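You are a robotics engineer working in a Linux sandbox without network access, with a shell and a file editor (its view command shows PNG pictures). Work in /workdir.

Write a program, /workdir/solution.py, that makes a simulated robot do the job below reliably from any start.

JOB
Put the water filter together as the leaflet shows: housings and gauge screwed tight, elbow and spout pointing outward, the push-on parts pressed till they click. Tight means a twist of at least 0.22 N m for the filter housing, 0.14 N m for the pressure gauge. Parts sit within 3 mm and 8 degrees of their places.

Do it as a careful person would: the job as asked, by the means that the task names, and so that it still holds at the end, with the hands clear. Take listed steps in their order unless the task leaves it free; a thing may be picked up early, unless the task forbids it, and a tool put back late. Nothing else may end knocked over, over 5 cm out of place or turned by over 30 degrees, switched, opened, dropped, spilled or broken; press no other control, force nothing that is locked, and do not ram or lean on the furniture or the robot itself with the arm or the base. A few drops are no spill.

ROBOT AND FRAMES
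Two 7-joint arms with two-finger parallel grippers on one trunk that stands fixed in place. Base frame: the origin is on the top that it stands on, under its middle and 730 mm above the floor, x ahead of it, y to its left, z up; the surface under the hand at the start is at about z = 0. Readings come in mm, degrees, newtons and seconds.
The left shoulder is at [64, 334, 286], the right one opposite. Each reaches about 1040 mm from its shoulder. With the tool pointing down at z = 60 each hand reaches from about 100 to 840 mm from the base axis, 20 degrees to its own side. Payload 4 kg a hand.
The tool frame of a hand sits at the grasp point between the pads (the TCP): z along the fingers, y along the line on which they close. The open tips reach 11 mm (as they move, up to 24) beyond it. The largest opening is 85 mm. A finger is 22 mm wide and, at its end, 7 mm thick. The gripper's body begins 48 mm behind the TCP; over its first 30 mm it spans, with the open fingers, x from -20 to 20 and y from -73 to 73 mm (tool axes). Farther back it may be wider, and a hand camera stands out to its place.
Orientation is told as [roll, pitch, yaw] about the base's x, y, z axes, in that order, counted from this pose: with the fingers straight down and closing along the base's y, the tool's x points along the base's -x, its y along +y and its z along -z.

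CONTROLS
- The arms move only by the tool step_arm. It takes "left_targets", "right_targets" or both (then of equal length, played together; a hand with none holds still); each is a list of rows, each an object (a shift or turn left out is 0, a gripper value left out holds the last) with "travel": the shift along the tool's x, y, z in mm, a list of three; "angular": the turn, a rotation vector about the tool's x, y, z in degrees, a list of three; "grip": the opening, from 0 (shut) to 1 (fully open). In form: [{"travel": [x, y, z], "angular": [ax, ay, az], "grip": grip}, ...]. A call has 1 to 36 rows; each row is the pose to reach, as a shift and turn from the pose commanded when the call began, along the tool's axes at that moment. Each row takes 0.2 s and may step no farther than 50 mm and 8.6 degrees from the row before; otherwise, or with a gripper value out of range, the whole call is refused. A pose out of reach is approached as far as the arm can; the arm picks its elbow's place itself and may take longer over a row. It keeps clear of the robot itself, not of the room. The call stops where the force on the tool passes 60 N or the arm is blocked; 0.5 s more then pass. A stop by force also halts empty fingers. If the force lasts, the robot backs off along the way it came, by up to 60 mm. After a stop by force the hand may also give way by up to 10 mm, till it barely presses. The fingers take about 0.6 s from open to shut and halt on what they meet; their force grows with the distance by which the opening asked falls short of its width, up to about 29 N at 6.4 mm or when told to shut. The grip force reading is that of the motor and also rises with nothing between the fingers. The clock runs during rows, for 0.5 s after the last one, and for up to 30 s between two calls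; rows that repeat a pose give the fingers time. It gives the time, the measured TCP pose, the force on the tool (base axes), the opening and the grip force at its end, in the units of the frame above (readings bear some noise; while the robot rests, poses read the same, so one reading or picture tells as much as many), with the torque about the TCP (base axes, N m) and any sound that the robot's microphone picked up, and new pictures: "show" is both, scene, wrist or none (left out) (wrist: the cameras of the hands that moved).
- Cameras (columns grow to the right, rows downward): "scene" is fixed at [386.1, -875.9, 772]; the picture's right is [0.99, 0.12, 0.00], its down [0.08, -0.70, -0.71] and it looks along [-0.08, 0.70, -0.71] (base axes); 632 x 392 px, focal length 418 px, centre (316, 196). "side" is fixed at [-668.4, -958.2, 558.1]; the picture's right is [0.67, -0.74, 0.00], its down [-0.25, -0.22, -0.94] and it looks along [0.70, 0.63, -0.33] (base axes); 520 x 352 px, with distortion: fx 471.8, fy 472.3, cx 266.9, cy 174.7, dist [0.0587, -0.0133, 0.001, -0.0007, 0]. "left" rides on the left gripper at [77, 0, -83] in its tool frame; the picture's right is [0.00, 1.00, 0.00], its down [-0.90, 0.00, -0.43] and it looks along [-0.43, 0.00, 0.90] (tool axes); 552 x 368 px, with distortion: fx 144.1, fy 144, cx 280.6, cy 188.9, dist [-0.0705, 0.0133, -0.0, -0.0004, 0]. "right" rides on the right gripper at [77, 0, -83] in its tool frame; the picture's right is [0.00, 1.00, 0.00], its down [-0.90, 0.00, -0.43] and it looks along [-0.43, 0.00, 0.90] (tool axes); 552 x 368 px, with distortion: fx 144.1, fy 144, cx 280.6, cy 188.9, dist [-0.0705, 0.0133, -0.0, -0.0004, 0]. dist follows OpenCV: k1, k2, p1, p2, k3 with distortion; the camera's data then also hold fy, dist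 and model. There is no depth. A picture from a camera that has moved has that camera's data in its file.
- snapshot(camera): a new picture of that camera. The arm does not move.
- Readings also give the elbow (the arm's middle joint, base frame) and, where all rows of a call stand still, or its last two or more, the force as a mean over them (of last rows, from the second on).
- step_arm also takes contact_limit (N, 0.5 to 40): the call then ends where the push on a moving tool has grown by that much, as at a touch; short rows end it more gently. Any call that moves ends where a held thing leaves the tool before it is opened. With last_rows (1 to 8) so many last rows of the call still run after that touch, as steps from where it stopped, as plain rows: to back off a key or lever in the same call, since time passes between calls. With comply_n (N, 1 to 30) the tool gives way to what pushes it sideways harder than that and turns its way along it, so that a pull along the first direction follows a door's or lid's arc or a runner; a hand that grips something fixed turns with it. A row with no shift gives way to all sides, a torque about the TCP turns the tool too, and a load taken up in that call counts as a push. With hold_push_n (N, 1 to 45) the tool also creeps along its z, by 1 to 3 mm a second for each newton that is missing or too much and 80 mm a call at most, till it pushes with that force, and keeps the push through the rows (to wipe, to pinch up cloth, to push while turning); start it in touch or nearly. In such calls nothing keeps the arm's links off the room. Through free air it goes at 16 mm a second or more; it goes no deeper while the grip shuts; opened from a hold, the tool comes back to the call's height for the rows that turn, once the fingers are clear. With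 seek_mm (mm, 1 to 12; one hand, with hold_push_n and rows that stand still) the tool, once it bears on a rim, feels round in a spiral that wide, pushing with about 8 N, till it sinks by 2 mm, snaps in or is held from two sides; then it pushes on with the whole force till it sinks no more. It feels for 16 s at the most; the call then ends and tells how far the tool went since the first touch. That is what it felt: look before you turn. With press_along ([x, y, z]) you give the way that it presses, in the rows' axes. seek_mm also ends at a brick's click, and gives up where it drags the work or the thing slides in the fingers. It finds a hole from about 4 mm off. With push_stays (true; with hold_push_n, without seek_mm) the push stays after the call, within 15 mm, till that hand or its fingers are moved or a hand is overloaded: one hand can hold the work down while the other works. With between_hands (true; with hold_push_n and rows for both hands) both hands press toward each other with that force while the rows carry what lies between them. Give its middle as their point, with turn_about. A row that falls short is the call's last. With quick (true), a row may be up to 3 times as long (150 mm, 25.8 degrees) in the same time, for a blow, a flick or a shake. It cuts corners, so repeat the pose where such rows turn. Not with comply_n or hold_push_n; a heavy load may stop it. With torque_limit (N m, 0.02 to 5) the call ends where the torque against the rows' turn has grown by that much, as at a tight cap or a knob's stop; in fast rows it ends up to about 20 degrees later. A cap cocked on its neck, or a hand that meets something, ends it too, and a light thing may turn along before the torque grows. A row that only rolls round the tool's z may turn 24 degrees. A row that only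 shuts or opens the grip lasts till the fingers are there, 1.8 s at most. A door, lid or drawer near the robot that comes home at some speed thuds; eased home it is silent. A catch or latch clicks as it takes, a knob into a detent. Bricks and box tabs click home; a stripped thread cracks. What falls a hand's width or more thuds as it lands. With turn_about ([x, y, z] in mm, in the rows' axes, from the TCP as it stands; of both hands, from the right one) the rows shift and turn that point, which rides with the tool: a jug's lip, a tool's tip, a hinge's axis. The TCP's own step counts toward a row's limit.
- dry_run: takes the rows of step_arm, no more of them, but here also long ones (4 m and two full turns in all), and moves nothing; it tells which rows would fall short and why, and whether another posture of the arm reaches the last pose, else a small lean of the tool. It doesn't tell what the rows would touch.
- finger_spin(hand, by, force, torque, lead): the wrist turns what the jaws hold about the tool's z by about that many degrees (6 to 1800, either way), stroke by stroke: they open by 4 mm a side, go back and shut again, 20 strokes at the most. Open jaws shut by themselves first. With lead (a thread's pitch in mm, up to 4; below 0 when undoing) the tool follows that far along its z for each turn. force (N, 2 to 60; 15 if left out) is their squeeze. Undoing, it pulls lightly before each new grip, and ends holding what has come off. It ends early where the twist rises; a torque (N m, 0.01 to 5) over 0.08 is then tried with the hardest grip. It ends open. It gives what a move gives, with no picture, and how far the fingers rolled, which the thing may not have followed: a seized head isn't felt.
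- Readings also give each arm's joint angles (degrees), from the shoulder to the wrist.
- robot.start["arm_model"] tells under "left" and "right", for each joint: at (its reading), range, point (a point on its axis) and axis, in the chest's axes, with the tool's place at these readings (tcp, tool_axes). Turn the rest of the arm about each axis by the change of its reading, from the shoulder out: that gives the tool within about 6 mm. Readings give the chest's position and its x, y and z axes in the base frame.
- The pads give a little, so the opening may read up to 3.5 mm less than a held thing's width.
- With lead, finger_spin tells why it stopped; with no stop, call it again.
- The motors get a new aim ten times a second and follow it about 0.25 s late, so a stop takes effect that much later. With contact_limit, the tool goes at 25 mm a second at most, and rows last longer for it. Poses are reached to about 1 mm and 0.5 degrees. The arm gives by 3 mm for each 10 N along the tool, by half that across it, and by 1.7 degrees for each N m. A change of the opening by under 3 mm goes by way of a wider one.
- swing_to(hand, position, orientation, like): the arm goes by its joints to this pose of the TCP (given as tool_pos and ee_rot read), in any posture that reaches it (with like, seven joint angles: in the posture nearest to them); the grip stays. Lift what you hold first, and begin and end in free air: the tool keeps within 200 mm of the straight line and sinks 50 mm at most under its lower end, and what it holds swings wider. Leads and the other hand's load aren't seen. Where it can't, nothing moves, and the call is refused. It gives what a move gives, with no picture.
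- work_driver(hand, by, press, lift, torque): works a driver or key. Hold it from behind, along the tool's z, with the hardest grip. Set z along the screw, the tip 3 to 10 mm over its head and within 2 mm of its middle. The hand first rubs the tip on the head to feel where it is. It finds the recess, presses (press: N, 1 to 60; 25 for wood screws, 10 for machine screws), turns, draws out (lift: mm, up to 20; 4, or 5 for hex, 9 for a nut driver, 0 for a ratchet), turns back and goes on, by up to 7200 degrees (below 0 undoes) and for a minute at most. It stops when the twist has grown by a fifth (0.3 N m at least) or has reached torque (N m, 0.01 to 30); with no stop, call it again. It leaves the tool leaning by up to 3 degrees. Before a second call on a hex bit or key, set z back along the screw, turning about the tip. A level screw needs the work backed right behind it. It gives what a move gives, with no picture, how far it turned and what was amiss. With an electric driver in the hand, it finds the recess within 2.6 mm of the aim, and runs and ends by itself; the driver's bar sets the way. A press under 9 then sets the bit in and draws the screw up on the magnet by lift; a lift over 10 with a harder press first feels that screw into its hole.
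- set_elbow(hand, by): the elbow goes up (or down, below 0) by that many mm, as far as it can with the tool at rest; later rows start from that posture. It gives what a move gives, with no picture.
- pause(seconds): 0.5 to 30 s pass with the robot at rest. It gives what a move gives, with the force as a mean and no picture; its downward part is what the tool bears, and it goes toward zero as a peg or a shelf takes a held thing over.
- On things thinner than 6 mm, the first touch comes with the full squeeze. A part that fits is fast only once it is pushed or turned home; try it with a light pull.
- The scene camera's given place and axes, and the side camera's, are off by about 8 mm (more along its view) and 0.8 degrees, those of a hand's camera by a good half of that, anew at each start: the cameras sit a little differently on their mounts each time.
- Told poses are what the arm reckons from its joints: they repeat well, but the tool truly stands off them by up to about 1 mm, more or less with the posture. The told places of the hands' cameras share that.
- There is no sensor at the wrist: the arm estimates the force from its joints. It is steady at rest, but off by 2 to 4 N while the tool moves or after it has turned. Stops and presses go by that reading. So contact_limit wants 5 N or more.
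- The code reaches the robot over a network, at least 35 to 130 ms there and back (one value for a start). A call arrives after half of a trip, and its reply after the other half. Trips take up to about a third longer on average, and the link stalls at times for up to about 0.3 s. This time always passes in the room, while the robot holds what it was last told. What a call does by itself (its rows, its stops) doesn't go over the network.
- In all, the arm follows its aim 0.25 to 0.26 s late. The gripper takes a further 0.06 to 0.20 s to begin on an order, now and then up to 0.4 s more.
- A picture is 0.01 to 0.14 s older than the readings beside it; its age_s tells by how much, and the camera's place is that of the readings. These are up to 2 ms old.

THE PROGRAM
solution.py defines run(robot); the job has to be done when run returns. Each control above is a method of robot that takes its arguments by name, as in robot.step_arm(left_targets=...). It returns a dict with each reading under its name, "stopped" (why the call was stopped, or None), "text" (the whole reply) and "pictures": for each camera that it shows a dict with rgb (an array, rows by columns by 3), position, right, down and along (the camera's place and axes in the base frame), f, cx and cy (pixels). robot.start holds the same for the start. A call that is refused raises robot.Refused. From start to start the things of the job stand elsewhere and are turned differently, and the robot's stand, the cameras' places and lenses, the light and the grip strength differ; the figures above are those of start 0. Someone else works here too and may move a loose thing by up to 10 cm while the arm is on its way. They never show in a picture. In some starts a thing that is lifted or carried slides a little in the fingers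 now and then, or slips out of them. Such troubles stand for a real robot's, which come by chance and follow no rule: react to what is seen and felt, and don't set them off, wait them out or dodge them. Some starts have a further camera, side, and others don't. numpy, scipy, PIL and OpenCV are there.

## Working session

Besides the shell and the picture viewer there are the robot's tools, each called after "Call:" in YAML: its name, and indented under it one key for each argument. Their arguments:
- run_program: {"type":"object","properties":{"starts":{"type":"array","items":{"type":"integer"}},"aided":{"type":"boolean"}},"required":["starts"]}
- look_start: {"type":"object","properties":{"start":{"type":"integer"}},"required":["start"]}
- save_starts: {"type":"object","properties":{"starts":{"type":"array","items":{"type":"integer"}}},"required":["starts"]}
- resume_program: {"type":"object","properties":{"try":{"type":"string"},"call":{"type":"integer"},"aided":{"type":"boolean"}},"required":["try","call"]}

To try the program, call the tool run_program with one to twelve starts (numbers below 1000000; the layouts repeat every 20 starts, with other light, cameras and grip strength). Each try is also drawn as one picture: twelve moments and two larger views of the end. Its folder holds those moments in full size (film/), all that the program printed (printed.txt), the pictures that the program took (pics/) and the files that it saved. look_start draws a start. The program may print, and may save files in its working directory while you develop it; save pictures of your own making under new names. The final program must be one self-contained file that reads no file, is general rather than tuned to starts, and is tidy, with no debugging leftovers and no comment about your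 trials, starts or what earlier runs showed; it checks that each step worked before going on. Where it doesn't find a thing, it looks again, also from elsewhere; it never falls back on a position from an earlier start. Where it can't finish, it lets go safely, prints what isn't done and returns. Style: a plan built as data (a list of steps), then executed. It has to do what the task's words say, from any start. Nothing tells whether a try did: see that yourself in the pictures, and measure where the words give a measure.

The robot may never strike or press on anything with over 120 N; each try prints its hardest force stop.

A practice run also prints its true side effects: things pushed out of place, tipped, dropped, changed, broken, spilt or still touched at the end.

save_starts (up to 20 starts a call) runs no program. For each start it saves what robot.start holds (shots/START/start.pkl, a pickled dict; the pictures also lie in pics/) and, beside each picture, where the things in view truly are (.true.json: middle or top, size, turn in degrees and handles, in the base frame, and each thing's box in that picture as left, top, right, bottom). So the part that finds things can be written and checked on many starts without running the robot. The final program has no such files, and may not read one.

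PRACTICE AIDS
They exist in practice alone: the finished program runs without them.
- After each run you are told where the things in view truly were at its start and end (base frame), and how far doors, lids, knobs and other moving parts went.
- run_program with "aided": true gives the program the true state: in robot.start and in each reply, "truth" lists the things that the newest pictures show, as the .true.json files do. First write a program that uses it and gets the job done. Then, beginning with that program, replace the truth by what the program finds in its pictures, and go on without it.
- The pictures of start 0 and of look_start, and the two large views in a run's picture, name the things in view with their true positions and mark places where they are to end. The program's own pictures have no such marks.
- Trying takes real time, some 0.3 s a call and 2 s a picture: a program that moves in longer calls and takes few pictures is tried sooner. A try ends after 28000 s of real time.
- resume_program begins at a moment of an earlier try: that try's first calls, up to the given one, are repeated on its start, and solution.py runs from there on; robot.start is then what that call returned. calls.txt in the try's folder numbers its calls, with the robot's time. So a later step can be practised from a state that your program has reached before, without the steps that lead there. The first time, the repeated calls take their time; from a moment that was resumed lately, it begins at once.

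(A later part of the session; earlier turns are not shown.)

```bash
cd /workdir && cat src/90_run.py src/80_work.py
```

```text
# ---------------------------------------------------------------- the job

def back_off(bench):
    """Lifts the hands clear and stands what they hold on the table."""
    for hand in bench.hands:
        if hand.held:
            hand.lift(20, pace=3)
            hand.rise()
            cost, _, pose = stopover(bench, hand.held.kind, {hand.grasp: Approach(0, 0)})
            if not np.isfinite(cost):
                raise DeadEnd(f"there is no room to put the {hand.held.kind.name} down")
            stand_down(bench, hand, pose)
        hand.rise()


def carry_out(bench, step):
    fit_part(bench, fetch(bench, step), step)
    bench.done.append(step)


def persist(action, bench, *details):
    """Tries an action up to five times, and looks for what has got lost in between."""
    for attempt in range(5):
        try:
            back_off(bench)
            if attempt:
                bench.find_missing()
            action(bench, *details)
            return
        except (Trouble, bench.robot.Refused) as trouble:
            if isinstance(trouble, DeadEnd) or attempt == 4:
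                raise


def run(robot):
    bench = Bench(robot)
    try:
        bench.set_up()
        if not bench.done:
            persist(place_base, bench)
        for step in PLAN[len(bench.done):]:
            persist(carry_out, bench, step)
    except (Trouble, robot.Refused) as trouble:
        print(f"Stopped: {trouble}. Not done:", ", ".join(step.kind.name for step in PLAN[len(bench.done):]))
    with suppress(Trouble, robot.Refused):
        back_off(bench)
    for hand in bench.hands:
        with suppress(Trouble, robot.Refused):
            hand.park()
# ---------------------------------------------------------------- handling the parts

OPEN_TO_TAKE, OPEN_TO_LEAVE = 16, 8     # how much wider than a part the fingers open
SPOTS = sorted(lattice(range(-3, 4), range(-3, 4)).reshape(-1, 2) @ ((0.8, 0), (0.4, 0.7)), key=np.linalg.norm)[:37]


def opening(kind, turning):
    """How far the fingers open on a part that is in place; they need more room to swing back round it."""
    return kind.width / 4 if turning else OPEN_TO_LEAVE


def resting_poses(kind, point, grasps):
    """The poses in which a part can be put down at a point: upright or, on the way to that, on its side."""
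    for yaw in range(0, 360, 60) if kind.period else (0,):
        yield shift(*point) @ turn(z=yaw)
    for grasp in grasps:
        if abs(grasp.lean) > 70:
            outward = np.degrees(np.arctan2(*(point - grasp.hand.shoulder)[1::-1]))
            on_its_side = BODIES[kind].at_rest(85) @ turn(z=180 * (grasp.lean > 0) - grasp.twist)
            yield shift(*point) @ turn(z=outward) @ on_its_side


def stopover(bench, kind, source, target=None, avoid=()):
    """A free spot on which to put a part, from which it can be taken on to the target: (cost, grasp, pose)."""
    table = bench.table
    shapes = [*FIXTURES, *bench.rack, bench.plate(), *avoid, *(shape for part in bench.loose for shape in part.bulk())]
    room = np.min([table.clearance(shapes), table.clearance(FIXTURES) - 50, table.margin() - 20], 0)
    merit = np.minimum(room, 110) - 0.05 * table.distance(bench.base[:3, 3])
    for ways in filter(None, (source, target)):
        best = min(ways, key=lambda grasp: ways[grasp].cost)
        handy, weight = (660, 1.5) if best.lean in SIDE_LEANS else (450, 0.5)
        merit -= weight * np.maximum(abs(table.distance(best.hand.shoulder) - handy) - 130, 0)
    merit[(room < kind.radius + 25) | ~bench.area()] = -np.inf
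    found = [(np.inf, None, None)]
    for count in range(16 * bool(source)):
        if not np.isfinite(merit.max()) or count >= (3 if kind.period else 8) and min(way[0] for way in found) < 60:
            break
        point = table.grid.reshape(-1, 3)[merit.argmax()]
        merit[table.distance(point) < 70] = -np.inf
        for pose in resting_poses(kind, point, source):
            part = Part(kind, pose)
            cost, grasp = best_grasp(source, bench.approaches(part, OPEN_TO_TAKE, grasps=list(source)))
            if part.lying():
                cost += 100
            elif grasp and target:
                cost += min(best_grasp(bench.approaches(part, OPEN_TO_TAKE, grasps=list(target)), target)[0], 60)
            found.append((cost, grasp, pose))
    return min(found, key=lambda way: way[0])


def choose(bench, step):
    """The part to take for a step, the grasp and its spin, and where to stand it first if it needs a new grip.

    The grasp is None if the hands cannot get at any such part.
    """
    if not any(part.kind is step.kind for part in bench.loose):
        bench.find_missing()
    sources = {part: bench.approaches(part, OPEN_TO_TAKE) for part in bench.loose if part.kind is step.kind}
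    if not sources:
        raise DeadEnd(f"no {step.kind.name} was found")
    turning = bool(step.thread)
    target = bench.approaches(Part(step.kind, step.pose(bench.base)), opening(step.kind, turning), turning)
    if not target:
        raise Trouble(f"the place of the {step.kind.name} is out of reach")
    if step.frail:
        lean = max(min(abs(grasp.lean) for grasp in target), 8)
        target = {grasp: way for grasp, way in target.items() if abs(grasp.lean) <= lean}
    routes = [(*best_grasp(source, target), None, part) for part, source in sources.items()]
    if min(route[0] for route in routes) > min(way.cost for way in target.values()) + 10:
        routes += [(*stopover(bench, step.kind, source, target), part) for part, source in sources.items() if source]
    _, grasp, stand, part = min(routes, key=lambda route: route[0])
    return part, grasp, grasp and sources[part][grasp].spin, stand


def take(bench, part, grasp, spin):
    """Picks a part up.  It is looked at all the way down; if it has moved, this gives up and returns False."""
    hand, kind = grasp.hand, part.kind
    just_above = (2 * kind.radius if part.lying() else kind.height - kind.grip) + 15

    def tool(above=0):
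        return shift(z=above) @ grasp.tool(part, spin)

    def still_there(view):
        if bench.follow(part, view):
            return True
        hand.in_vain += [tool()] * (part not in bench.loose)
        return False

    bench.send(hand, tool(CLEAR_HEIGHT - part.pose[2, 3]))
    overview = hand.look()
    bench.table.take_in(overview)
    if not (bench.unchanged(overview, part.pose) and still_there(overview)):
        return False
    hand.move(tool(just_above), width=kind.width + OPEN_TO_TAKE)
    hand.check_at(tool(just_above))
    if not still_there(hand.look()):
        return False
    hand.move(tool(just_above - 10))
    hand.move(tool(), pace=5, contact_limit=10)
    if not (part.lying() or still_there(hand.look())):
        return False
    hand.check_at(tool())
    hand.grip(0)
    hand.held, hand.grasp = Part(kind, inverse(hand.pose) @ part.pose @ turn(z=spin)), grasp
    hand.held.pose[1, 3] = 0
    hand.last_held = hand.pose
    if not hand.holds_well():
        hand.in_vain.append(tool())
        let_go(hand)
        hand.rise()
        bench.find_again([part], hand.look())
        return False
    bench.loose.remove(part)
    hand.rise()
    return True


def measure_load(hand, view):
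    """Measures how the held part sits in the fingers; it may have slid or swung between the pads."""
    kind, pose = hand.held.kind, hand.held.pose
    level = tool_pose(carry(hand.pose, (0, 0, tip_reach(kind.width) - 8)), heading(hand.pose))
    pivot = inverse(hand.pose) @ level

    def moved(p):
        return pivot @ nudge(p) @ inverse(pivot) @ pose

    def placed(p, view):
        return inverse(view.camera.mount) @ moved(p)

    spin = 3 * bool(kind.arm)
    firm, firm_support = align([view], kind.shapes, placed, (1, 0.5, 0.1, 0, 0.1, spin), (3, 2, 2))
    slid, slid_support = align([view], kind.shapes, placed, (4, 0.5, 4, 0, 4, spin), (9, 7, 5, 4, 3, 2, 2))
    hand.held.pose = moved(slid if kind is RING or slid_support > firm_support + 0.2 else firm)


def bring(bench, hand, pose, turning=False):
    """Carries the held part high above a pose; returns its approach."""
    kind = hand.held.kind
    way = bench.approaches(Part(kind, pose), opening(kind, turning), turning, [hand.grasp]).get(hand.grasp)
    if not way:
        raise Trouble(f"there is no room to put the {kind.name} down")
    bench.send(hand, shift(z=CLEAR_HEIGHT - pose[2, 3]) @ pose @ turn(z=way.spin) @ inverse(hand.held.pose))
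    return way


def let_go(hand):
    kind, hand.released, hand.held = hand.held.kind, (hand.pose, hand.held), None
    hand.grip(max(kind.width, hand.width) + OPEN_TO_LEAVE)
    if hand.grasp.lean in SIDE_LEANS:
        hand.move(hand.pose @ shift(z=-kind.radius - 35), pace=10)
    hand.lift(kind.height - kind.grip + 25, pace=15)


def take_back(hand):
    """Grips the part that was let go last in the same way again."""
    tool, held = hand.released
    hand.move(shift(z=25) @ tool, width=held.kind.width + OPEN_TO_LEAVE)
    hand.move(tool, pace=5, contact_limit=10)
    hand.held = held
    hand.grip(0)


def stand_down(bench, hand, pose):
    """Puts the held part on the table.  One that is laid on its side may roll, and has to be looked for."""
    part = Part(hand.held.kind, pose @ turn(z=bring(bench, hand, pose).spin))
    if not part.lying():
        measure_load(hand, hand.look())
    hand.move(shift(z=12) @ part.pose @ inverse(hand.held.pose))
    hand.lift(-18, pace=2, contact_limit=6)
    let_go(hand)
    bench.loose.append(part)
    if part.lying():
        bench.find_again([part], hand.look())


def aim_offset(bench, hand, step, view):
    """How far off its place a view shows the socket or the cartridge on which a part goes."""
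    below = [part for part in bench.parts()[len(bench.loose):] if apart(part.pose, step.pose(bench.base)) < 1]
    if step.kind is RING:
        shapes, pose = SOCKET, step.pose(bench.base, 0)
    elif step.kind is CAP:
        shapes, pose = below[-1].kind.shapes[1:], below[-1].pose
    else:
        return np.zeros(3)
    others = bench.screens(Part(step.kind, pose)) + [(BODIES[CAP].shapes, hand.load())] * (step.kind is CAP)
    seen, support = fit([view], shapes, pose, (2, 2, 0, 0, 0, 0), (3, 2, 2), others)
    return (seen - pose)[:3, 3] * (support > 0.4)


def line_up(bench, hand, step):
    """Brings the held part just above its place on the base, by sight; returns the approach."""
    for _ in range(3):
        way = bring(bench, hand, step.pose(bench.base), bool(step.thread))
        if not hand.holds_well():
            break
        for above in (15, 4, 4, 4):
            view = hand.look()
            measure_load(hand, view)
            if not bench.follow_base(view, hand):
                break
            aim = shift(*aim_offset(bench, hand, step, view)) @ step.pose(bench.base, step.mouth + above)
            close = above < 15 and apart(hand.load(), aim) < 2.5
            tool = aim @ turn(z=way.spin) @ inverse(hand.held.pose)
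            hand.move(tool)
            hand.check_at(tool)
            if close:
                return way
    raise Trouble(f"the {step.kind.name} could not be lined up")


def peck(hand, aim):
    """A part that has caught on a rim is lifted and set down at ever new spots round the aim, till it sinks."""
    caught = hand.pose[2, 3]
    for spot in SPOTS:
        hand.lift(5)
        hand.move(shift(*spot, caught + 1.5 - aim[2, 3]) @ aim)
        hand.move(shift(*spot, caught - 3.5 - aim[2, 3]) @ aim, pace=2)
        if hand.pose[2, 3] < caught - 1.7:
            return True
        caught = hand.pose[2, 3]
    return False


def put_on(hand, step):
    """Lowers the held part to its seat or to the start of its thread; on a frail part it stops short of the seat."""
    hand.sounds.clear()
    aim = hand.pose
    rest = step.seat + (step.thread[0] * step.thread[1] if step.thread else 5 * step.frail)
    end = aim[2, 3] - min(hand.load()[2, 3] - rest, hand.tips()[2] - PLATE)
    for _ in range(4):
        hand.lift(end - 1.5 - hand.pose[2, 3], pace=1.5 if step.frail else 3, contact_limit=6)
        if not step.frail:
            hand.press(7)
        if hand.pose[2, 3] < end + 3 + (step.mouth - rest) / 25:
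            return
        if not peck(hand, aim):
            break
    raise Trouble(f"the {step.kind.name} does not go on")


def ease_over(hand, step):
    """A ring that is pressed on its socket's rim swings up between the pads, so it is tried lightly till it is past.

    Its far side is hidden from the camera and is given more room.
    """
    aim, gap = hand.pose @ shift(-0.8), hand.load()[2, 3] - step.mouth
    for spot in SPOTS[:19]:
        hand.move(shift(*spot, 2.5 - gap) @ aim)
        hand.move(shift(*spot, -4 - gap) @ aim, pace=1, contact_limit=5)
        if hand.load()[2, 3] < step.mouth - 2.8:
            return
        hand.lift(7)
    raise Trouble(f"the {step.kind.name} does not go on")


def press_till_click(hand, travel):
    """Goes down in small steps, so that the push ends with the click."""
    before = len(hand.sounds)
    for _ in range(travel):
        hand.lift(-1)
        if hand.sounds[before:]:
            break
    hand.lift(travel + 5)


def tap(hand, top):
    """Presses on a point with the edge of the shut fingers."""
    hand.grip(0)
    if tilt(hand.pose @ FINGERS_DOWN) < 3:
        hand.move(max(hand.pose @ turn(y=5), hand.pose @ turn(y=-5), key=hand.reaches))
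    hand.move(shift(*(top + 3 * UP - hand.tips())) @ hand.pose, pace=10)
    press_till_click(hand, 11)


def fit_gently(bench, hand, step):
    """Drops a part onto a frail one and taps it home.

    A frail part that has unlatched does not latch again under its load, so that is lifted off and used to press it.
    """
    held = hand.held
    for _ in range(6):
        line_up(bench, hand, step)
        put_on(hand, step)
        seated = shift(z=step.seat - hand.load()[2, 3]) @ hand.pose
        if hand.sounds[-2:] == ["pop", "snap"]:
            hand.sounds.clear()
        if not hand.sounds:
            let_go(hand)
        if not hand.sounds:
            tap(hand, carry(seated @ held.pose, step.kind.height * UP))
        if "snap" in hand.sounds:
            if "pop" in hand.sounds:
                print(f"Not done: the part under the {step.kind.name} has unlatched.")
            return
        if not hand.held:
            hand.released = seated, held
            take_back(hand)
        hand.lift(step.mouth + 6 - hand.load()[2, 3], pace=3)
        for height in (step.mouth + 6, step.mouth + 2):
            hand.move(shift(z=height - step.seat) @ seated @ shift(y=8))
        press_till_click(hand, 9)
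    raise Trouble(f"the {step.kind.name} does not click home")


def click_home(hand, step):
    for force in (12, 20):
        if hand.sounds[-1:] != ["snap"]:
            hand.press(force)
    if hand.sounds[-1:] != ["snap"]:
        raise Trouble(f"the {step.kind.name} does not click home")
    top = carry(hand.load(), step.kind.height * UP)
    let_go(hand)
    for _ in range(3):
        if "pop" in hand.sounds:
            hand.sounds.clear()
            tap(hand, top)


def stroke(hand, held, angle, sink, **options):
    """Turns the hand clockwise about a part's axis while it sinks; returns how far it turned, and if it was stopped."""
    start = hand.pose
    down, about, pace = -held.pose[:3, 2], held.pose[:3, 3], 8
    if tilt(held.pose @ FINGERS_DOWN) < 2:
        down, about, pace = UP, np.zeros(3), 16 if angle > 0 else 24
    rows = [{"travel": (k * sink * down).tolist(), "angular": (k * angle * down).tolist()}
            for k in np.linspace(0, 1, int(abs(angle) / pace) + 2)[1:]]
    stopped = hand.play(rows, turn_about=about.tolist(), **options)["stopped"]
    return angle / 2 + wrap(heading(start) - heading(hand.pose) - angle / 2), bool(stopped)


def screw_tight(hand, step, sweep):
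    """Turns the held part down its thread, stroke by stroke.

    Returns True when the twist stops the hand twice running, and False when the fingers have turned well beyond
    the thread's end: they slip on a part only when it is tighter than need be.
    """
    pitch, turns, torque = step.thread
    held, first = hand.held, hand.pose
    total, stops = 0, 0
    while total < 360 * (turns + 2.5):
        turned, stopped = stroke(hand, held, sweep, pitch * sweep / 360, torque_limit=torque)
        total += turned
        stops = stops * (turned < 30) + 1 if stopped else 0
        if stops >= 2 and total > 360 * turns - 300:
            return True
        if stops == 6:
            break
        hand.held = None
        hand.grip(step.kind.width + opening(step.kind, True))
        if stopped and turned < sweep - 35:
            turned = 0
        stroke(hand, held, -turned, 0)
        hand.move(shift(z=-pitch * min(total / 360, turns)) @ first)
        hand.held = held
        hand.grip(0)
    return False


def check_seated(bench, hand, step):
    """Looks at a part that has been let go; one that stands proud or askew is taken back."""
    kind, view, others = step.kind, hand.look(), bench.screens() + [(BASE, bench.base)]
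    tool, held = hand.released
    home = shift(*(tool @ held.pose)[:2, 3], step.seat) @ turn(z=heading(step.pose(bench.base)))
    spread = (1, 1, 5, 6 * step.swings, 6 * step.swings, 4 * bool(kind.arm))
    fits = [fit([view], kind.shapes, shift(z=rise) @ home, spread, others=others) for rise in (0, 9)]
    pose, support = fits[fits[1][1] > fits[0][1] + 0.1]
    if 0 < support < 0.2:
        raise Trouble(f"the {kind.name} is not on its place")
    proud, askew = pose[2, 3] - step.seat, abs(wrap(heading(pose) - heading(home)))
    if support > 0.45 and (proud > (1.8 if step.swings else 4.5) or askew > 7):
        take_back(hand)
        raise Trouble(f"the {kind.name} does not sit right")


def screw_on(bench, hand, step):
    way = line_up(bench, hand, step)
    put_on(hand, step)
    try:
        tight = screw_tight(hand, step, way.sweep)
        let_go(hand)
        if not tight:
            check_seated(bench, hand, step)
    except (Trouble, bench.robot.Refused) as trouble:
        hand.held = None
        hand.grip(step.kind.width + OPEN_TO_LEAVE)
        raise DeadEnd(trouble) from trouble


def move_aside(bench, part, avoid):
    """Stands a part elsewhere, away from some shapes; returns False if there is no way to."""
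    source = bench.approaches(part, OPEN_TO_TAKE)
    _, grasp, stand = stopover(bench, part.kind, source, avoid=avoid)
    if grasp and take(bench, part, grasp, source[grasp].spin):
        stand_down(bench, grasp.hand, stand)
    return bool(grasp)


def roll_clear(bench, part):
    """Rolls a round part that lies a little way towards more room, under the shut fingers; False if it cannot."""
    kind, obstacles, options = part.kind, bench.obstacles(part), []
    if kind.period or abs(tilt(part.pose) - 90) > 20:
        return False
    core = np.array([shape.place[:3, 3] for shape in part.bulk()]) - kind.radius * UP
    crown = part.middle() + Grasp(None, SIDE_LEANS[0], 0).width(kind) / 2 * UP
    for hand, sense in product(bench.sighted, (1, -1)):
        way = sense * unit(np.cross(UP, part.pose[:3, 2]))
        gain = clearance(obstacles, core + 12 * way).min() - clearance(obstacles, core).min()
        for yaw in np.degrees(np.arctan2(way[1], way[0])) + np.array([0, 180, 25, -25, 155, -155]):
            tool = tool_pose(crown - 8 * way + tip_reach(0) * UP, yaw)
            room = min(clearance(obstacles, carry(tool, hand_points(0)) + k * way).min() for k in (0, 28))
            if gain > 3 and room > 1 and all(hand.reaches(shift(*k) @ tool) for k in (0 * UP, 28 * way, 170 * UP)):
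                options.append((gain + min(room, 10) + 20 * abs(tool[:3, 0] @ way), hand, tool, way))
    if not options:
        return False
    _, hand, tool, way = max(options, key=lambda option: option[0])
    on_part = inverse(part.pose) @ tool
    bench.send(hand, shift(z=170) @ tool)
    hand.move(shift(z=40) @ tool, width=40)
    if bench.follow(part, hand.look()):
        hand.move(shift(z=5) @ part.pose @ on_part, pace=10, width=0)
        hand.lift(-12, pace=1.5, contact_limit=6)
        hand.press(6)
        hand.move(shift(*28 * way) @ hand.pose, pace=2)
        hand.lift(8, pace=2)
        part.pose = shift(*14 * way) @ part.pose
        hand.lift(35, width=40)
        bench.follow(part, hand.look())
    return True


def set_free(bench, part):
    """Makes room round a part that the hands cannot get at."""
    def gap(other):
        return clearance(part.bulk(), other.middle()[None] * (1, 1, 0))[0] - other.kind.radius

    neighbours = sorted((other for other in bench.loose if other is not part), key=gap)
    around = [Cylinder(part.kind.height / 2 + 50, 0, 1, shift(*part.middle()[:2]))]
    if not (any(move_aside(bench, other, around) for other in neighbours if gap(other) < 20)
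            or roll_clear(bench, part)
            or any(move_aside(bench, other, around) for other in neighbours if gap(other) < 30 + other.kind.height)):
        bench.loose.remove(part)
        raise Trouble(f"the {part.kind.name} is out of reach")


def fetch(bench, step):
    """Takes a part for a step, with a new grip on the way if need be; returns the hand that has it."""
    for _ in range(12):
        part, grasp, spin, stand = choose(bench, step)
        if not grasp:
            set_free(bench, part)
        elif take(bench, part, grasp, spin):
            if stand is None:
                return grasp.hand
            stand_down(bench, grasp.hand, stand)
    raise Trouble(f"the {step.kind.name} could not be picked up")


def fit_part(bench, hand, step):
    if step.frail:
        fit_gently(bench, hand, step)
    elif step.thread:
        screw_on(bench, hand, step)
        return
    else:
        line_up(bench, hand, step)
        if step.swings:
            ease_over(hand, step)
        put_on(hand, step)
        if step.clicks:
            click_home(hand, step)
        else:
            hand.press(3)
            let_go(hand)
    check_seated(bench, hand, step)
```

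```bash
cd /workdir && cat src/50_arms.py src/60_grasps.py src/70_bench.py
```

```text
# ---------------------------------------------------------------- the arms

SHORTEST_SPAN, LONGEST_SPAN = 252, 715      # from shoulder to wrist
SHARPEST_WRIST = 110
CLEAR_HEIGHT = 178                          # above all the parts


class Trouble(Exception):
    """Something did not work as planned."""


class DeadEnd(Trouble):
    """Trying again would do harm."""


def tool_pose(point, yaw, lean=0):
    """The fingers down at a point, the camera towards yaw and the wrist leaning that way."""
    return shift(*point) @ turn(z=yaw) @ turn(y=lean) @ turn(x=180)


class Hand:
    def __init__(self, robot, side):
        self.robot, self.side = robot, side
        self.sounds = []
        self.held = None    # a Part, with its pose in the tool's frame
        self.grasp = None
        self.released = None    # its pose and its load when it last let go
        self.in_vain = []       # poses that it could not reach or work from
        self.note(robot.start)
        self.last_held = self.pose
        model = robot.start["arm_model"][side]
        points = np.array([*model["point"], model["tcp"]])
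        self.shoulder = robot.start["chest position"] + points[0] * (1, 1, 0)
        self.upper_arm, self.forearm, self.length = np.linalg.norm(np.diff(points[1::2], axis=0), axis=1)
        self.sense = np.sign(model["axis"][0][2])
        self.camera = Camera(robot.start["pictures"][side], self.pose)

    def note(self, reply):
        pose = shift(*reply[self.side + "_tool_pos"])
        pose[:3, :3] = Rotation.from_euler("xyz", reply[self.side + "_ee_rot"], degrees=True).as_matrix()
        self.pose = pose @ FINGERS_DOWN
        self.width = reply[self.side + "_gripper_width"]
        self.sounds += re.findall("snap|pop|crack", str(reply.get("heard")))
        return reply

    def view(self, picture):
        return View(picture, self.camera, self.pose, self.width)

    def look(self):
        return self.view(self.robot.snapshot(camera=self.side)["pictures"][self.side])

    def wrist(self, pose):
        """From the shoulder to the wrist."""
        return pose[:3, 3] - self.length * pose[:3, 2] - self.shoulder

    def stance(self, pose):
        """The arm's bearing and level reach, and the tool's roll, pitch and side lean in the arm's plane."""
        x, y, _ = self.wrist(pose)
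        bearing = np.degrees(np.arctan2(y, x))
        local = turn(z=-bearing) @ pose @ turn(x=180)
        pitch, aside, roll = Rotation.from_matrix(local[:3, :3]).as_euler("YXZ", degrees=True)
        return bearing, np.hypot(x, y), roll, pitch, aside

    def passes(self, wrists):
        """How near the arm comes to the other arm's column with its wrist at these offsets from the shoulder."""
        way, column = wrists[..., :2], np.array([0, -2 * self.shoulder[1]])
        along = np.clip(way @ column / ((way ** 2).sum(-1) + 1), 0, 1)
        return np.linalg.norm(way * along[..., None] - column, axis=-1)

    def reaches(self, pose):
        wrist = self.wrist(pose)
        span = np.linalg.norm(wrist)
        if not (SHORTEST_SPAN < span < LONGEST_SPAN and self.passes(wrist) > 140 and wrist[0] > -3 * abs(wrist[1])):
            return False
        forearm_slant = np.arccos((span ** 2 + self.forearm ** 2 - self.upper_arm ** 2) / (2 * span * self.forearm))
        return np.degrees(np.arccos(wrist @ pose[:3, 2] / span) - forearm_slant) < SHARPEST_WRIST

    def posture(self, pose):
        """Joint angles near those that reach a pose with the elbow up."""
        bearing, out, roll, pitch, _ = self.stance(pose)
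        a, b, rise = self.upper_arm, self.forearm, self.wrist(pose)[2]
        bend = np.arccos(np.clip((out ** 2 + rise ** 2 - a * a - b * b) / (2 * a * b), -1, 1))
        lift = np.arctan2(out, rise) - np.arctan2(b * np.sin(bend), a + b * np.cos(bend))
        lift, bend = np.degrees([lift, bend])
        return [self.sense * bearing, lift, 0, bend, 0, 180 + pitch - lift - bend, self.sense * roll]

    def spot(self, bearing, out, height, roll):
        point = carry(turn(z=bearing), (out, 0, height)) + self.shoulder * (1, 1, 0)
        return tool_pose(point, bearing + roll)

    def swing(self, goal):
        angles = Rotation.from_matrix((goal @ FINGERS_DOWN)[:3, :3]).as_euler("xyz", degrees=True)
        self.note(self.robot.swing_to(hand=self.side, position=goal[:3, 3].tolist(), orientation=angles.tolist(),
                                      like=list(map(float, self.posture(goal)))))
        self.check_load()

    def route(self, goal, pull):
        """Poses near the straight line but round the arm's own column, drawn up and towards the shoulder by pull."""
        (a, out_a, roll_a, *_), (b, out_b, roll_b, *_) = self.stance(self.pose), self.stance(goal)
        heights, sweep = (self.pose[2, 3], goal[2, 3]), np.radians(abs(b - a)) + 0.01
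        for share in np.linspace(0, 1, max(int(abs(b - a) / 45), pull > 0) + 2)[1:-1]:
            out = np.sin(sweep) / (np.sin(share * sweep) / out_b + np.sin(sweep - share * sweep) / out_a)
            bearing, height, roll = np.dot([(a, b), heights, (roll_a, roll_b)], (1 - share, share))
            yield self.spot(bearing, max(min(out, 560) * (sweep < 3) - pull, 260), height + 15 + pull / 2, roll)
        yield goal

    def travel(self, goal):
        """Through free air."""
        for pull in (0, 70, 140):
            self.rise()
            with suppress(self.robot.Refused):
                for pose in self.route(goal, pull):
                    self.swing(pose)
                break
        self.check_at(goal)

    def check_at(self, goal):
        if np.linalg.norm((self.pose - goal)[:3, 3]) > 4 or angle_between(self.pose, goal) > 4:
            self.in_vain.append(goal)
            raise Trouble(f"the {self.side} hand did not get where it was sent")

    def play(self, rows, **options):
        reply = self.note(self.robot.step_arm(**{self.side + "_targets": rows}, **options))
        self.check_load()
        return reply

    def move(self, goal, pace=45, width=None, **options):
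        """In a straight line, by pace mm a row."""
        way = inverse(self.pose) @ goal
        travel, angular = way[:3, 3], rotation_vector(way)
        count = min(int(max(np.linalg.norm(travel) / pace, np.linalg.norm(angular) / 8)) + 1, 36)
        grip = {} if width is None else {"grip": min(width / 85, 1)}
        return self.play([{"travel": (k * travel).tolist(), "angular": (k * angular).tolist(), **grip}
                          for k in np.linspace(0, 1, count + 1)[1:]], **options)

    def lift(self, height, **options):
        return self.move(shift(z=height) @ self.pose, **options)

    def grip(self, width):
        self.play([{"grip": min(width / 85, 1)}])

    def press(self, force, **options):
        """Straight down."""
        return self.play([{"travel": [0, 0, 0]}] * 6, hold_push_n=force, press_along=(-self.pose[2, :3]).tolist(),
                         **options)

    def load(self):
        """The pose of the held part in the room."""
        return self.pose @ self.held.pose

    def tips(self):
        """The lowest edge of the finger tips."""
        return carry(self.pose, (np.copysign(11, -self.pose[2, 0]), 0, tip_reach(self.width)))

    def check_load(self):
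        if self.held and self.width < 3:
            kind, self.held = self.held.kind, None
            self.lift(2, width=85)
            raise Trouble(f"the {kind.name} is not in the fingers")
        if self.held:
            self.last_held = self.pose

    def holds_well(self):
        return abs(self.width - self.grasp.width(self.held.kind)) < 4.5

    def rise(self):
        """Straight up, till the fingers and their load are above all the parts, however the hand turns."""
        below = max(np.linalg.norm(self.held.pose[:3, 3]) if self.held else 0, 20)
        if self.pose[2, 3] - below < CLEAR_HEIGHT - 5:
            self.lift(CLEAR_HEIGHT + below - self.pose[2, 3])

    def perch(self):
        """A pose out of the other arm's way."""
        return self.spot(55 * np.sign(self.shoulder[1]), 250, 480, 0)

    def parked(self):
        return np.linalg.norm((self.perch() - self.pose)[:3, 3]) < 10

    def park(self):
        if not self.parked():
            self.travel(self.perch())


# ---------------------------------------------------------------- choosing grasps

LEANS = 0, 4, -4, 8, -8, 15, -15, 22, -22, 30, -30
SIDE_LEANS = -55, -65, -78, -135, 46, 60, 78, 130       # for a part that has fallen over
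SPIN_STEP = 10


@dataclass(frozen=True)
class Grasp:
    """How a part sits in a hand; twist is the camera's bearing from the part's arm, if it has one."""
    hand: Hand
    lean: float
    twist: float

    def side_hold(self, kind):
        """How far the tips reach beyond a part's axis, and the heights on it between which they lie."""
        slope = np.radians(abs(self.lean))
        beyond = min(kind.width / 2 - 1.2 - 11 * abs(np.cos(slope)), kind.height / 14 + 1, 7)
        span = 2 * (11 * np.sin(slope) + beyond * abs(np.cos(slope)))
        if kind.height > 50:
            low = 0.53 * kind.height - span / 2
        elif abs(self.lean) < 90:
            low = 1
        else:
            low = max(section.top for section in BODIES[kind].sections if section.top - section.bottom > 5) - 1 - span
        return beyond, low, low + span

    def width(self, kind):
        if self.lean not in SIDE_LEANS:
            return kind.width
        _, low, high = self.side_hold(kind)
        return max(2 * section.radius for section in BODIES[kind].sections if section.top > low and section.bottom < high)

    def tool(self, part, spin):
        """The tool's pose on a part, spun about the part's axis.  A leaning pad takes it nearer its low corner."""
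        kind = part.kind
        if self.lean in SIDE_LEANS:
            beyond, low, high = self.side_hold(kind)
            aside, tips = 0, (low + high) / 2
        else:
            aside, beyond = 0.16 * self.lean, 0
            tips = max(kind.grip, 0.4 - part.pose[2, 3])
            tips += (11 - abs(aside)) * np.sin(np.radians(abs(self.lean))) * (kind.grip > 0)
        return (part.pose @ tool_pose(tips * UP, spin + self.twist, self.lean)
                @ shift(-aside, 0, beyond - tip_reach(self.width(kind))))


def grasps_for(part, hands):
    leans, twists = LEANS, (-20, 0, 20, 160, 180, 200)
    if part.lying():
        upward = np.degrees(np.arctan2(part.pose[2, 1], part.pose[2, 0]))
        leans, twists = LEANS + SIDE_LEANS, (upward, upward + 180)
    return [Grasp(*choice) for choice in product(hands, leans, twists if part.kind.arm else (0,))]


@dataclass
class Approach:
    """The best way to bring a grasp to a place; from that spin the hand can turn clockwise by sweep."""
    cost: float
    spin: float
    sweep: float = 0


def approaches(part, grasps, obstacles, unknown, play, turning=False):
    """The approach of each grasp that can reach a part, with the fingers open by play beyond it.

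    unknown(points) tells which points lie in space that has not been seen to be free.
    """
    kind, place = part.kind, part.middle()
    near = [shape for shape in obstacles if clearance([shape], place[None])[0] < 300]
    top = carry(part.pose, circle(8)[0] * kind.radius + kind.height * UP)

    def cost(grasp, spin):
        hand, tool = grasp.hand, grasp.tool(part, spin)
        lean = tilt(tool @ FINGERS_DOWN)
        if part.lying() and lean > 53:
            return np.inf
        if not (hand.reaches(tool) and hand.reaches(shift(z=CLEAR_HEIGHT - part.pose[2, 3]) @ tool)):
            return np.inf
        points = carry(tool, hand_points(kind.width + play))
        room = clearance(near, points).min()
        if room < (4 if turning else 2) or lean + tilt(part.pose) > 35 and points[:, 2].min() < 0.5:
            return np.inf
        blind = hidden(near, (tool @ hand.camera.mount)[:3, 3] + 30 * UP, top).mean()
        _, _, roll, _, aside = hand.stance(tool)
        cramped = (max(220 - hand.passes(hand.wrist(tool)), 0) / 30 + max(22 - clearance(COLUMNS, points).min(), 0)
                   + 3 * (abs(roll) + 1.5 * abs(aside) > 160))
        failed = sum(4 + 12 * (abs(wrap(heading(pose) - heading(tool))) < 35)
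                     for pose in hand.in_vain if apart(pose, tool) < 40)
        return (20 / min(room, 20) + 5 * blind + min(40 * unknown(points).mean(), 5) + cramped + failed
                + (lean / 18) ** 2 + (aside / 20) ** 2 + (roll / 200) ** 2)

    found = {}
    spins = -np.arange(0, 360, kind.period or SPIN_STEP)
    for grasp in grasps:
        costs = np.array([cost(grasp, spin) for spin in spins])
        ways = [Approach(c, spin) for c, spin in zip(costs, spins)]
        if turning:
            rolls = [grasp.hand.stance(grasp.tool(part, spin))[2] for spin in spins]
            ways = [Approach(np.roll(costs, -i)[:n + 1].max() + 25 / n, spins[i], n * SPIN_STEP)
                    for i, n in product(range(len(spins)), range(3, 25)) if n * SPIN_STEP - 205 < rolls[i] < 172]
        best = min(ways, key=lambda way: way.cost)
        if np.isfinite(best.cost):
            found[grasp] = best
    return found


def best_grasp(source, target):
    """The cheapest grasp that both sets of approaches have, with its cost."""
    shared = [(source[grasp].cost + target[grasp].cost, grasp) for grasp in source if grasp in target]
    return min(shared, key=lambda found: found[0], default=(np.inf, None))


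# ---------------------------------------------------------------- what is on the table

class Bench:
    """Keeps track of the base and the parts."""

    def __init__(self, robot):
        self.robot = robot
        self.hands = [Hand(robot, "left"), Hand(robot, "right")]
        self.sighted = []       # the hands whose cameras are calibrated
        self.table = Table()
        self.base = None
        self.loose, self.rack, self.done = [], [], []
        self.places = []        # where the parts stood at first

    def parts(self):
        return self.loose + [Part(step.kind, step.pose(self.base)) for step in self.done]

    def missing(self):
        known = self.parts() + [hand.held for hand in self.hands if hand.held]
        return Counter(step.kind for step in PLAN) - Counter(part.kind for part in known)

    def plate(self):
        return Block((-140, -75, 0), (140, 75, PLATE), self.base)

    def fittings(self):
        return [Cylinder(23 if port in STATIONS else 14, 0, 55, self.base @ shift(*port))
                for port in (*STATIONS, INLET, PRESSURE, MONTH, FLOW, OUTLET)]

    def obstacles(self, part):
        """What stands around a part, leaving out what it goes on."""
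        shapes = [shape for other in self.parts() if other is not part for shape in other.bulk()] + self.fittings()
        shapes = [shape for shape in shapes if apart(shape.place, part.pose) > 5]
        beside_plate = part.pose[2, 3] < PLATE - 3 or part.lying()
        return shapes + FIXTURES + self.rack + [self.plate()] * int(beside_plate)

    def screens(self, part=None):
        """What may stand in the way of a view of a part, or of the base."""
        tall = [other for other in self.parts() if other.kind.height > 10 and not (part and apart(other.pose, part.pose) < 5)]
        return [(FIXTURES + [shape for other in tall for shape in other.bulk()], np.eye(4))]

    def unknown(self, shapes):
        """A test for points in space that has not been seen to be free, apart from that near some shapes."""
        heights = self.table.heights * (self.table.clearance(shapes + [self.plate()]) > 20)
        heights = ndimage.grey_dilation(ndimage.grey_opening(heights, 2), 3)
        return lambda points: points[:, 2] < self.table.at(heights, points)

    def approaches(self, part, play, turning=False, grasps=None):
        grasps, obstacles = grasps or grasps_for(part, self.sighted), self.obstacles(part)
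        return approaches(part, grasps, obstacles, self.unknown(obstacles + part.bulk()), play, turning)

    def area(self):
        """The cells between the base and the parts; the leaflet and the wall stand outside them."""
        corners = carry(self.base, lattice((-160, 160), (-100, 100), [0]).reshape(-1, 3))
        return self.table.hull([*corners, *self.places, *(part.pose[:3, 3] for part in self.loose)])

    def send(self, hand, goal):
        """Long ways lead over the base, so that they cut no corner of what stands around."""
        for other in self.hands:
            if other is not hand:
                other.park()
        hand.rise()
        if not hand.parked() and min(apart(*ends) for ends in combinations((hand.pose, self.base, goal), 2)) > 200:
            height, roll = max(hand.pose[2, 3], goal[2, 3]) + 10, hand.stance(goal)[2]
            hand.travel(self.above(hand, self.base[:3, 3], height, roll))
        hand.travel(goal)

    def lookouts(self, hand, height):
        """The cells above which a hand can hover with any roll."""
        wrists = self.table.grid + hand.wrist(tool_pose(height * UP, 0))
        return ((self.table.distance(hand.shoulder) > 230) & (np.linalg.norm(wrists, axis=2) < LONGEST_SPAN - 25)
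                & (hand.passes(wrists) > 190) & (self.table.distance((-40, 0)) > 180) & (self.table.grid[..., 0] > 0))

    def above(self, hand, point, height, roll):
        """The pose nearest to a point at which a hand can hover."""
        away = np.where(self.lookouts(hand, height), self.table.distance(point), np.inf)
        bearing, out, *_ = hand.stance(tool_pose(self.table.grid.reshape(-1, 3)[away.argmin()], 0))
        return hand.spot(bearing, out, height, roll)

    def set_up(self):
        """Finds the base, calibrates the hands' cameras on it, and then finds the parts."""
        pictures = self.robot.start["pictures"]
        views = [hand.view(pictures[hand.side]) for hand in self.hands]
        for attempt in self.base_views(views):
            self.base = find_base(attempt)
            if self.base is not None:
                break
        else:
            raise Trouble("the filter base was not found")
        for hand in sorted(self.hands, key=lambda hand: -apart(shift(*hand.shoulder), self.base)):
            views += self.calibrate(hand)
        if not self.sighted:
            raise Trouble("the hands' cameras could not be calibrated")
        views = [view for view in views if view.camera.white is not None]
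        self.survey(views)
        for kind in self.missing().elements():
            self.search(kind, views, [self.base], 600)
        self.places = [part.pose[:3, 3] for part in self.loose]

    def base_views(self, first):
        """Views in which to look for the base, from further places as they are asked for."""
        yield first
        fixed = [picture for name, picture in self.robot.start["pictures"].items() if name in ("scene", "side")]
        yield [View(picture, Camera(picture)) for picture in fixed]
        for bearing, hand in product((-35, 10, 55), self.hands):
            self.send(hand, hand.spot(bearing * np.sign(hand.shoulder[1]), 320, 340, 0))
            yield [hand.look()]

    def calibrate(self, hand):
        views = []
        aside = np.cross(UP, unit(self.base[:3, 3] - hand.shoulder * (1, 1, 0)))
        sense = np.copysign(1, hand.stance(hand.pose)[2])
        for roll, offset in ((110, 60), (0, -100), (-110, 60)):
            self.send(hand, self.above(hand, self.base[:3, 3] + offset * aside, CLEAR_HEIGHT + 17, sense * roll))
            views.append(hand.look())
        base, support = calibrate(hand.camera, views, self.base)
        if support > 0.45:
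            self.base = base
            self.sighted.append(hand)
            learn_colours(views, base)
        return views

    def vacant(self, level, room, fringe=3):
        """A test for places on the base, or on the table and a fringe of cells, that have this much room."""
        top = ndimage.maximum_filter(self.table.margin() > 0, 1 + 2 * fringe) | self.area()
        taken = FIXTURES + [shape for part in self.parts() for shape in part.footprint()]
        if level == PLATE:
            top, taken = self.table.clearance([self.plate()]) == 0, taken + self.fittings()
        else:
            taken.append(self.plate())
        return lambda places: self.table.at(top, places) & (clearance(taken, places * (1, 1, 0)) > room)

    def recognise(self, views, sure):
        """Adds the missing parts of which the views are that sure that they stand on the table or the rack."""
        for kind in KINDS:
            levels = (RACK_TOP, 0) if kind is RING else (0,)
            found = [sighting for level in levels if self.missing()[kind]
                     for sighting in sightings(views, kind, level, self.vacant(level, kind.radius - 4), self.screens())]
            for belief, pose in sorted(found, key=lambda sighting: -sighting[0]):
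                if belief > sure and self.missing()[kind] and all(apart(pose, part.pose) > 20 for part in self.loose):
                    self.loose.append(Part(kind, pose))
        rings = [part.pose for part in self.loose if part.kind is RING and part.pose[2, 3] > RACK_TOP / 2]
        if len(rings) > 1:
            along = np.degrees(np.arctan2(*(rings[1] - rings[0])[1::-1, 3]))
            self.rack = [Block((-10, -32, -RACK_TOP), (10, 32, 0), shift(*ring[:3, 3]) @ turn(z=along))
                         for ring in rings]

    def look_further(self, views, centres, radius, level):
        """Adds the view that shows most of what the others don't, around some poses and at that level."""
        table, height, options = self.table, 230 + 0.7 * level, []
        away = np.min([table.distance(centre[:3, 3]) for centre in centres], 0)
        wanted = np.clip((radius + 100 - away) / 250, 0, 1) * (table.margin() > 0)
        wanted = wanted * np.exp(-1.5 * sum(table.sight(view, level, 1.3) for view in views))
        safe = self.area() & (table.margin() > 60)
        for yaw in range(0, 360, 45):
            eye = carry(turn(z=yaw), self.hands[0].camera.mount[:3, 3])
            offsets = (lattice(*[range(-400, 401, table.CELL)] * 2, [0])[:, :, 0] - eye) @ turn(z=yaw)[:3, :2]
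            field = np.exp(-((offsets / (0.5, 0.9) / (height - eye[2] - level)) ** 2).sum(2))
            gain = cv2.filter2D(wanted, -1, field) * safe
            for view in views:
                gain *= np.clip(table.distance(view.pose[:3, 3] - eye) / 100, 0.1, 1)
            for hand in self.sighted:
                outward = unit((table.grid - hand.shoulder)[..., :2]) @ unit(eye[:2])
                own = gain * self.lookouts(hand, height) * (outward > -0.85) * (0.6 if hand.parked() else 1)
                options.append((own.max(), hand, tool_pose(table.grid.reshape(-1, 3)[own.argmax()] + height * UP, yaw)))
        gain, hand, pose = max(options, key=lambda option: option[0])
        if gain <= 0:
            raise Trouble("there is no place to look from")
        self.send(hand, pose)
        views.append(hand.look())
        table.take_in(views[-1])

    def survey(self, views):
        """Looks over the table from ever new places for the parts that stand on it."""
        for view in views:
            self.table.take_in(view)
        for sure in np.linspace(0.34, 0.28, 8):
            self.loose = []
            self.recognise(views, sure)
            if not self.missing():
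                return
            self.look_further(views, [self.base], 600, max(kind.height for kind in self.missing()))

    def close_views(self, part):
        """Views of a part from several sides, from as low as the things around it allow."""
        obstacles, place, options, views = self.obstacles(part) + part.bulk(), part.middle(), [], []
        unknown = self.unknown(obstacles)
        for hand, yaw, height in product(self.sighted, range(0, 360, 30), (75, 120, 190)):
            pose = tool_pose(place + height * UP, yaw) @ shift(-35)
            high = shift(z=max(CLEAR_HEIGHT + 25 - pose[2, 3], 0)) @ pose
            points = carry(pose, hand_points(round(hand.width)))
            room = min(clearance(obstacles, points).min(), clearance(COLUMNS, points).min() - 20)
            if hand.reaches(pose) and hand.reaches(high) and room > 15:
                options.append((height / 100 + 40 * unknown(points - 60 * UP).mean(), hand, high, pose))
        while options and len(views) < 3:
            cost, hand, high, pose = min(options, key=lambda option: option[0] + option[1].parked())
            if cost > 5:
                break
            options = [option for option in options if abs(wrap(heading(option[3]) - heading(pose))) > 75]
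            self.send(hand, high)
            hand.move(pose)
            views.append(hand.look())
        return views

    def guesses(self, kind, views):
        """Parts of a kind that the views seem to show, standing or not, as (belief, part) with the best first."""
        found, pale = [], (kind.flank or kind.face[0]) in ("white", "cream", "grey", "chrome")
        for level in [0] + [PLATE] * (not pale) + [RACK_TOP] * (kind is RING):
            for belief, pose in sightings(views, kind, level, self.vacant(level, kind.radius - 6), self.screens()):
                if upside_down(views, kind, pose):
                    pose, _ = fit_lying(views, kind, pose @ shift(z=kind.height) @ turn(y=180), self.screens())
                found.append((belief, pose))
            if kind in BODIES:
                found += lying_sightings(views, kind, level, self.vacant(level, 3, 0), self.screens())
        return [(belief, Part(kind, pose)) for belief, pose in sorted(found, key=lambda guess: -guess[0])]

    def search(self, kind, views, centres, radius):
        """Looks for one part in ever wider circles, and takes a close look at whatever is like it."""
        def new(part):
            return all(np.linalg.norm(part.middle() - place) > 30 for place in checked)

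        checked = []
        for count in range(14):
            guesses, sure = self.guesses(kind, views), 0.44 - 0.005 * count
            likely = [part for belief, part in guesses if belief > 0.26 - 0.01 * count and new(part)]
            found = [part for belief, part in guesses[:1] if belief > sure and not new(part)]
            if likely and not found:
                checked.append(likely[0].middle())
                close = self.close_views(likely[0])
                views += close
                if len(close) > 1:
                    found = [part for belief, part in self.guesses(kind, close)[:1] if belief > sure - 0.1]
            if found:
                self.loose += found
                return
            if not likely:
                self.look_further(views, centres, min(radius + 70 * count, 650), kind.height / 2)

    def find_missing(self):
        for kind in self.missing().elements():
            hand = min(self.sighted, key=Hand.parked)
            self.search(kind, [hand.look()], np.linspace(hand.last_held, hand.pose, 5), 200)

    def unchanged(self, view, around):
        """Whether the parts near a pose still stand where they stood; those that don't are found again."""
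        gone = []
        for part in (part for part in self.loose if not part.lying()):
            match, weight = likeness(view, part.kind, part.pose[None, :3, 3], self.screens(part))
            if apart(part.pose, around) < 200 and weight > 0.8 and match < 0.15 and self.spot(part, view) is None:
                gone.append(part)
        if gone:
            self.find_again(gone, view)
        return not gone

    def find_again(self, parts, view):
        self.loose = [part for part in self.loose if part not in parts]
        for part in parts:
            self.search(part.kind, [view], [part.pose], 150)

    def spot(self, part, view):
        """The pose at which a view shows a part, if that is near the last one."""
        if part.lying():
            pose, support = fit_lying([view], part.kind, part.pose, self.screens(part))
            return pose if support > 0.35 else None
        pose, support = fit_standing([view], part.kind, part.pose, self.screens(part))
        match, _ = likeness(view, part.kind, pose[None, :3, 3], self.screens(part))
        return pose if support > (0.3 if match > 0.15 else 0.5) else None

    def follow(self, part, view):
        """Measures a part anew, if the view can show it; tells whether it is still about where it was."""
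        if share_in_sight(view, part.kind.shapes, part.pose, self.screens(part)) < 0.3:
            return True
        pose = self.spot(part, view)
        if pose is None:
            self.find_again([part], view)
            return False
        before = part.pose
        part.pose = min((pose @ turn(z=yaw) for yaw in range(0, 360, part.kind.period or 360)),
                        key=lambda turned: angle_between(before, turned))
        return apart(before, pose) < 6 and angle_between(before, part.pose) < 12

    def follow_base(self, view, hand):
        """Measures the base anew; tells whether it is still about where it was."""
        others = self.screens() + ([(Part(hand.held.kind, hand.load()).bulk(), np.eye(4))] if hand.held else [])
        before = self.base
        pose, support = fit([view], BASE, before, (3, 3, 0, 0, 0, 1), others=others)
        for offset in ((0, 0), (-100, 100), (-100, -100), (100, 0)):
            if support < 0.36:
                self.send(hand, self.above(hand, before[:2, 3] + offset, 330, hand.stance(hand.pose)[2]))
                pose, support = spot_base(hand.look(), before)
        if support < 0.36:
            raise Trouble("the filter base is not where it was")
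        self.base = upright(pose)
        return apart(before, pose) < 6 and abs(wrap(heading(pose) - heading(before))) < 3
```

```bash
cd /workdir && cat slips.py && timeout 500 python3 slips.py 03 2>&1 | tail -40; cat tr.sh; cat calls.py
```

```text
from dv import *
import os
tot=0
for d in sorted(sum([glob.glob(f'runs/{a}*') for a in sys.argv[1:]],[])):
    run=os.path.basename(d)
    try: T=trace(run)
    except Exception: continue
    picks=0;L=None;out=[]
    for n,s in T:
        if s.startswith('on '): picks+=1
        if s.startswith('CHOOSE'): cur=s
        if 'not in the fingers' in s:
            L=L or log(run);h='left' if 'left' in cur else 'right';name=s.split('the ')[1].split(' is')[0]
            j=n
            while not(L[j][0]=='snapshot'): j-=1
            fin=set()
            for e in L[n+3:n+40]:
                for t in e[2].get('truth') or []:
                    if t['name']==name and t['tilt']>5: fin={(tuple(t['centre']),t['tilt'])}
            out.append(f"\n    pick{picks} {name} call+{n-j} {L[n][0]} dt {L[n][2]['clock']-L[j+1][2]['clock']:.1f} from {L[j+1][2][h+'_tool_pos']} at {L[n][2][h+'_tool_pos']} {L[n][2].get('heard')} -> {fin}")
    tot+=picks
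    print(run[:3]+'_'+run[9:],picks,*out[:3],end='\n' if out else '; ')
print(tot)
030_44 12; 030_46 15 
    pick15 pressure gauge call+2 step_arm dt 1.3 from [192.2, -136.0, 39.5] at [192.1, -135.3, 217.3] None -> {((258.0, -167.0, 14.0), 180)}
030_48 19 
    pick5 green cartridge call+3 swing_to dt 4.1 from [421.5, 318.7, 93.6] at [363.0, 165.2, 286.7] thud -> {((507.0, -7.0, 18.0), 90)} 
    pick5 green cartridge call+1 step_arm dt 0.0 from [470.3, 17.5, 74.7] at [470.3, 17.5, 74.7] thud -> {((426.0, -104.0, 241.0), 61)}
030_50 20; 030_54 21; 030_55 21; 030_57 20; 030_58 5 
    pick5 green cartridge call+3 swing_to dt 4.2 from [274.1, 567.3, 92.9] at [340.1, 403.0, 285.9] thud -> {((266.0, 534.0, 18.0), 90)} 
    pick5 green cartridge call+2 step_arm dt 1.5 from [313.7, 497.6, 31.5] at [312.5, 496.4, 240.5] thud -> {((266.0, 534.0, 18.0), 90)}
030_65 19; 030_72 13; 031_58 0; 032_65 0; 033_46 0; 165
#!/bin/bash
awk "/STEP $2 /{f=1} /STEP $3 /{f=0} f" runs/$1/trace.txt | grep -v "follow True${4}" | cut -c1-150
from dv import *
L=log(sys.argv[1])
for a in sys.argv[2:]:
  a,b=map(int,a.split('-'))
  for i in range(a,min(b+1,len(L))):
    n,kw,r,t=L[i]
    if n=='snapshot': print(i,'snap',kw['camera']);continue
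    if 'refused' in r: print(i,n,r);continue
    h='left' if 'left_targets' in kw or kw.get('hand')=='left' else 'right'
    print(i,h[0],n[:5],' '.join(f'{k[:4]}={v}' for k,v in kw.items() if k in('contact_limit','hold_push_n','seek_mm','torque_limit','comply_n')),r.get(h+'_tool_pos'),r.get(h+'_ee_rot'),'F',r.get(h+'_force'),'T',r.get(h+'_ft_torque')[2],'w',r.get(h+'_gripper_width'),r.get('heard') or '',(r.get('stopped') or '')[11:80])
```

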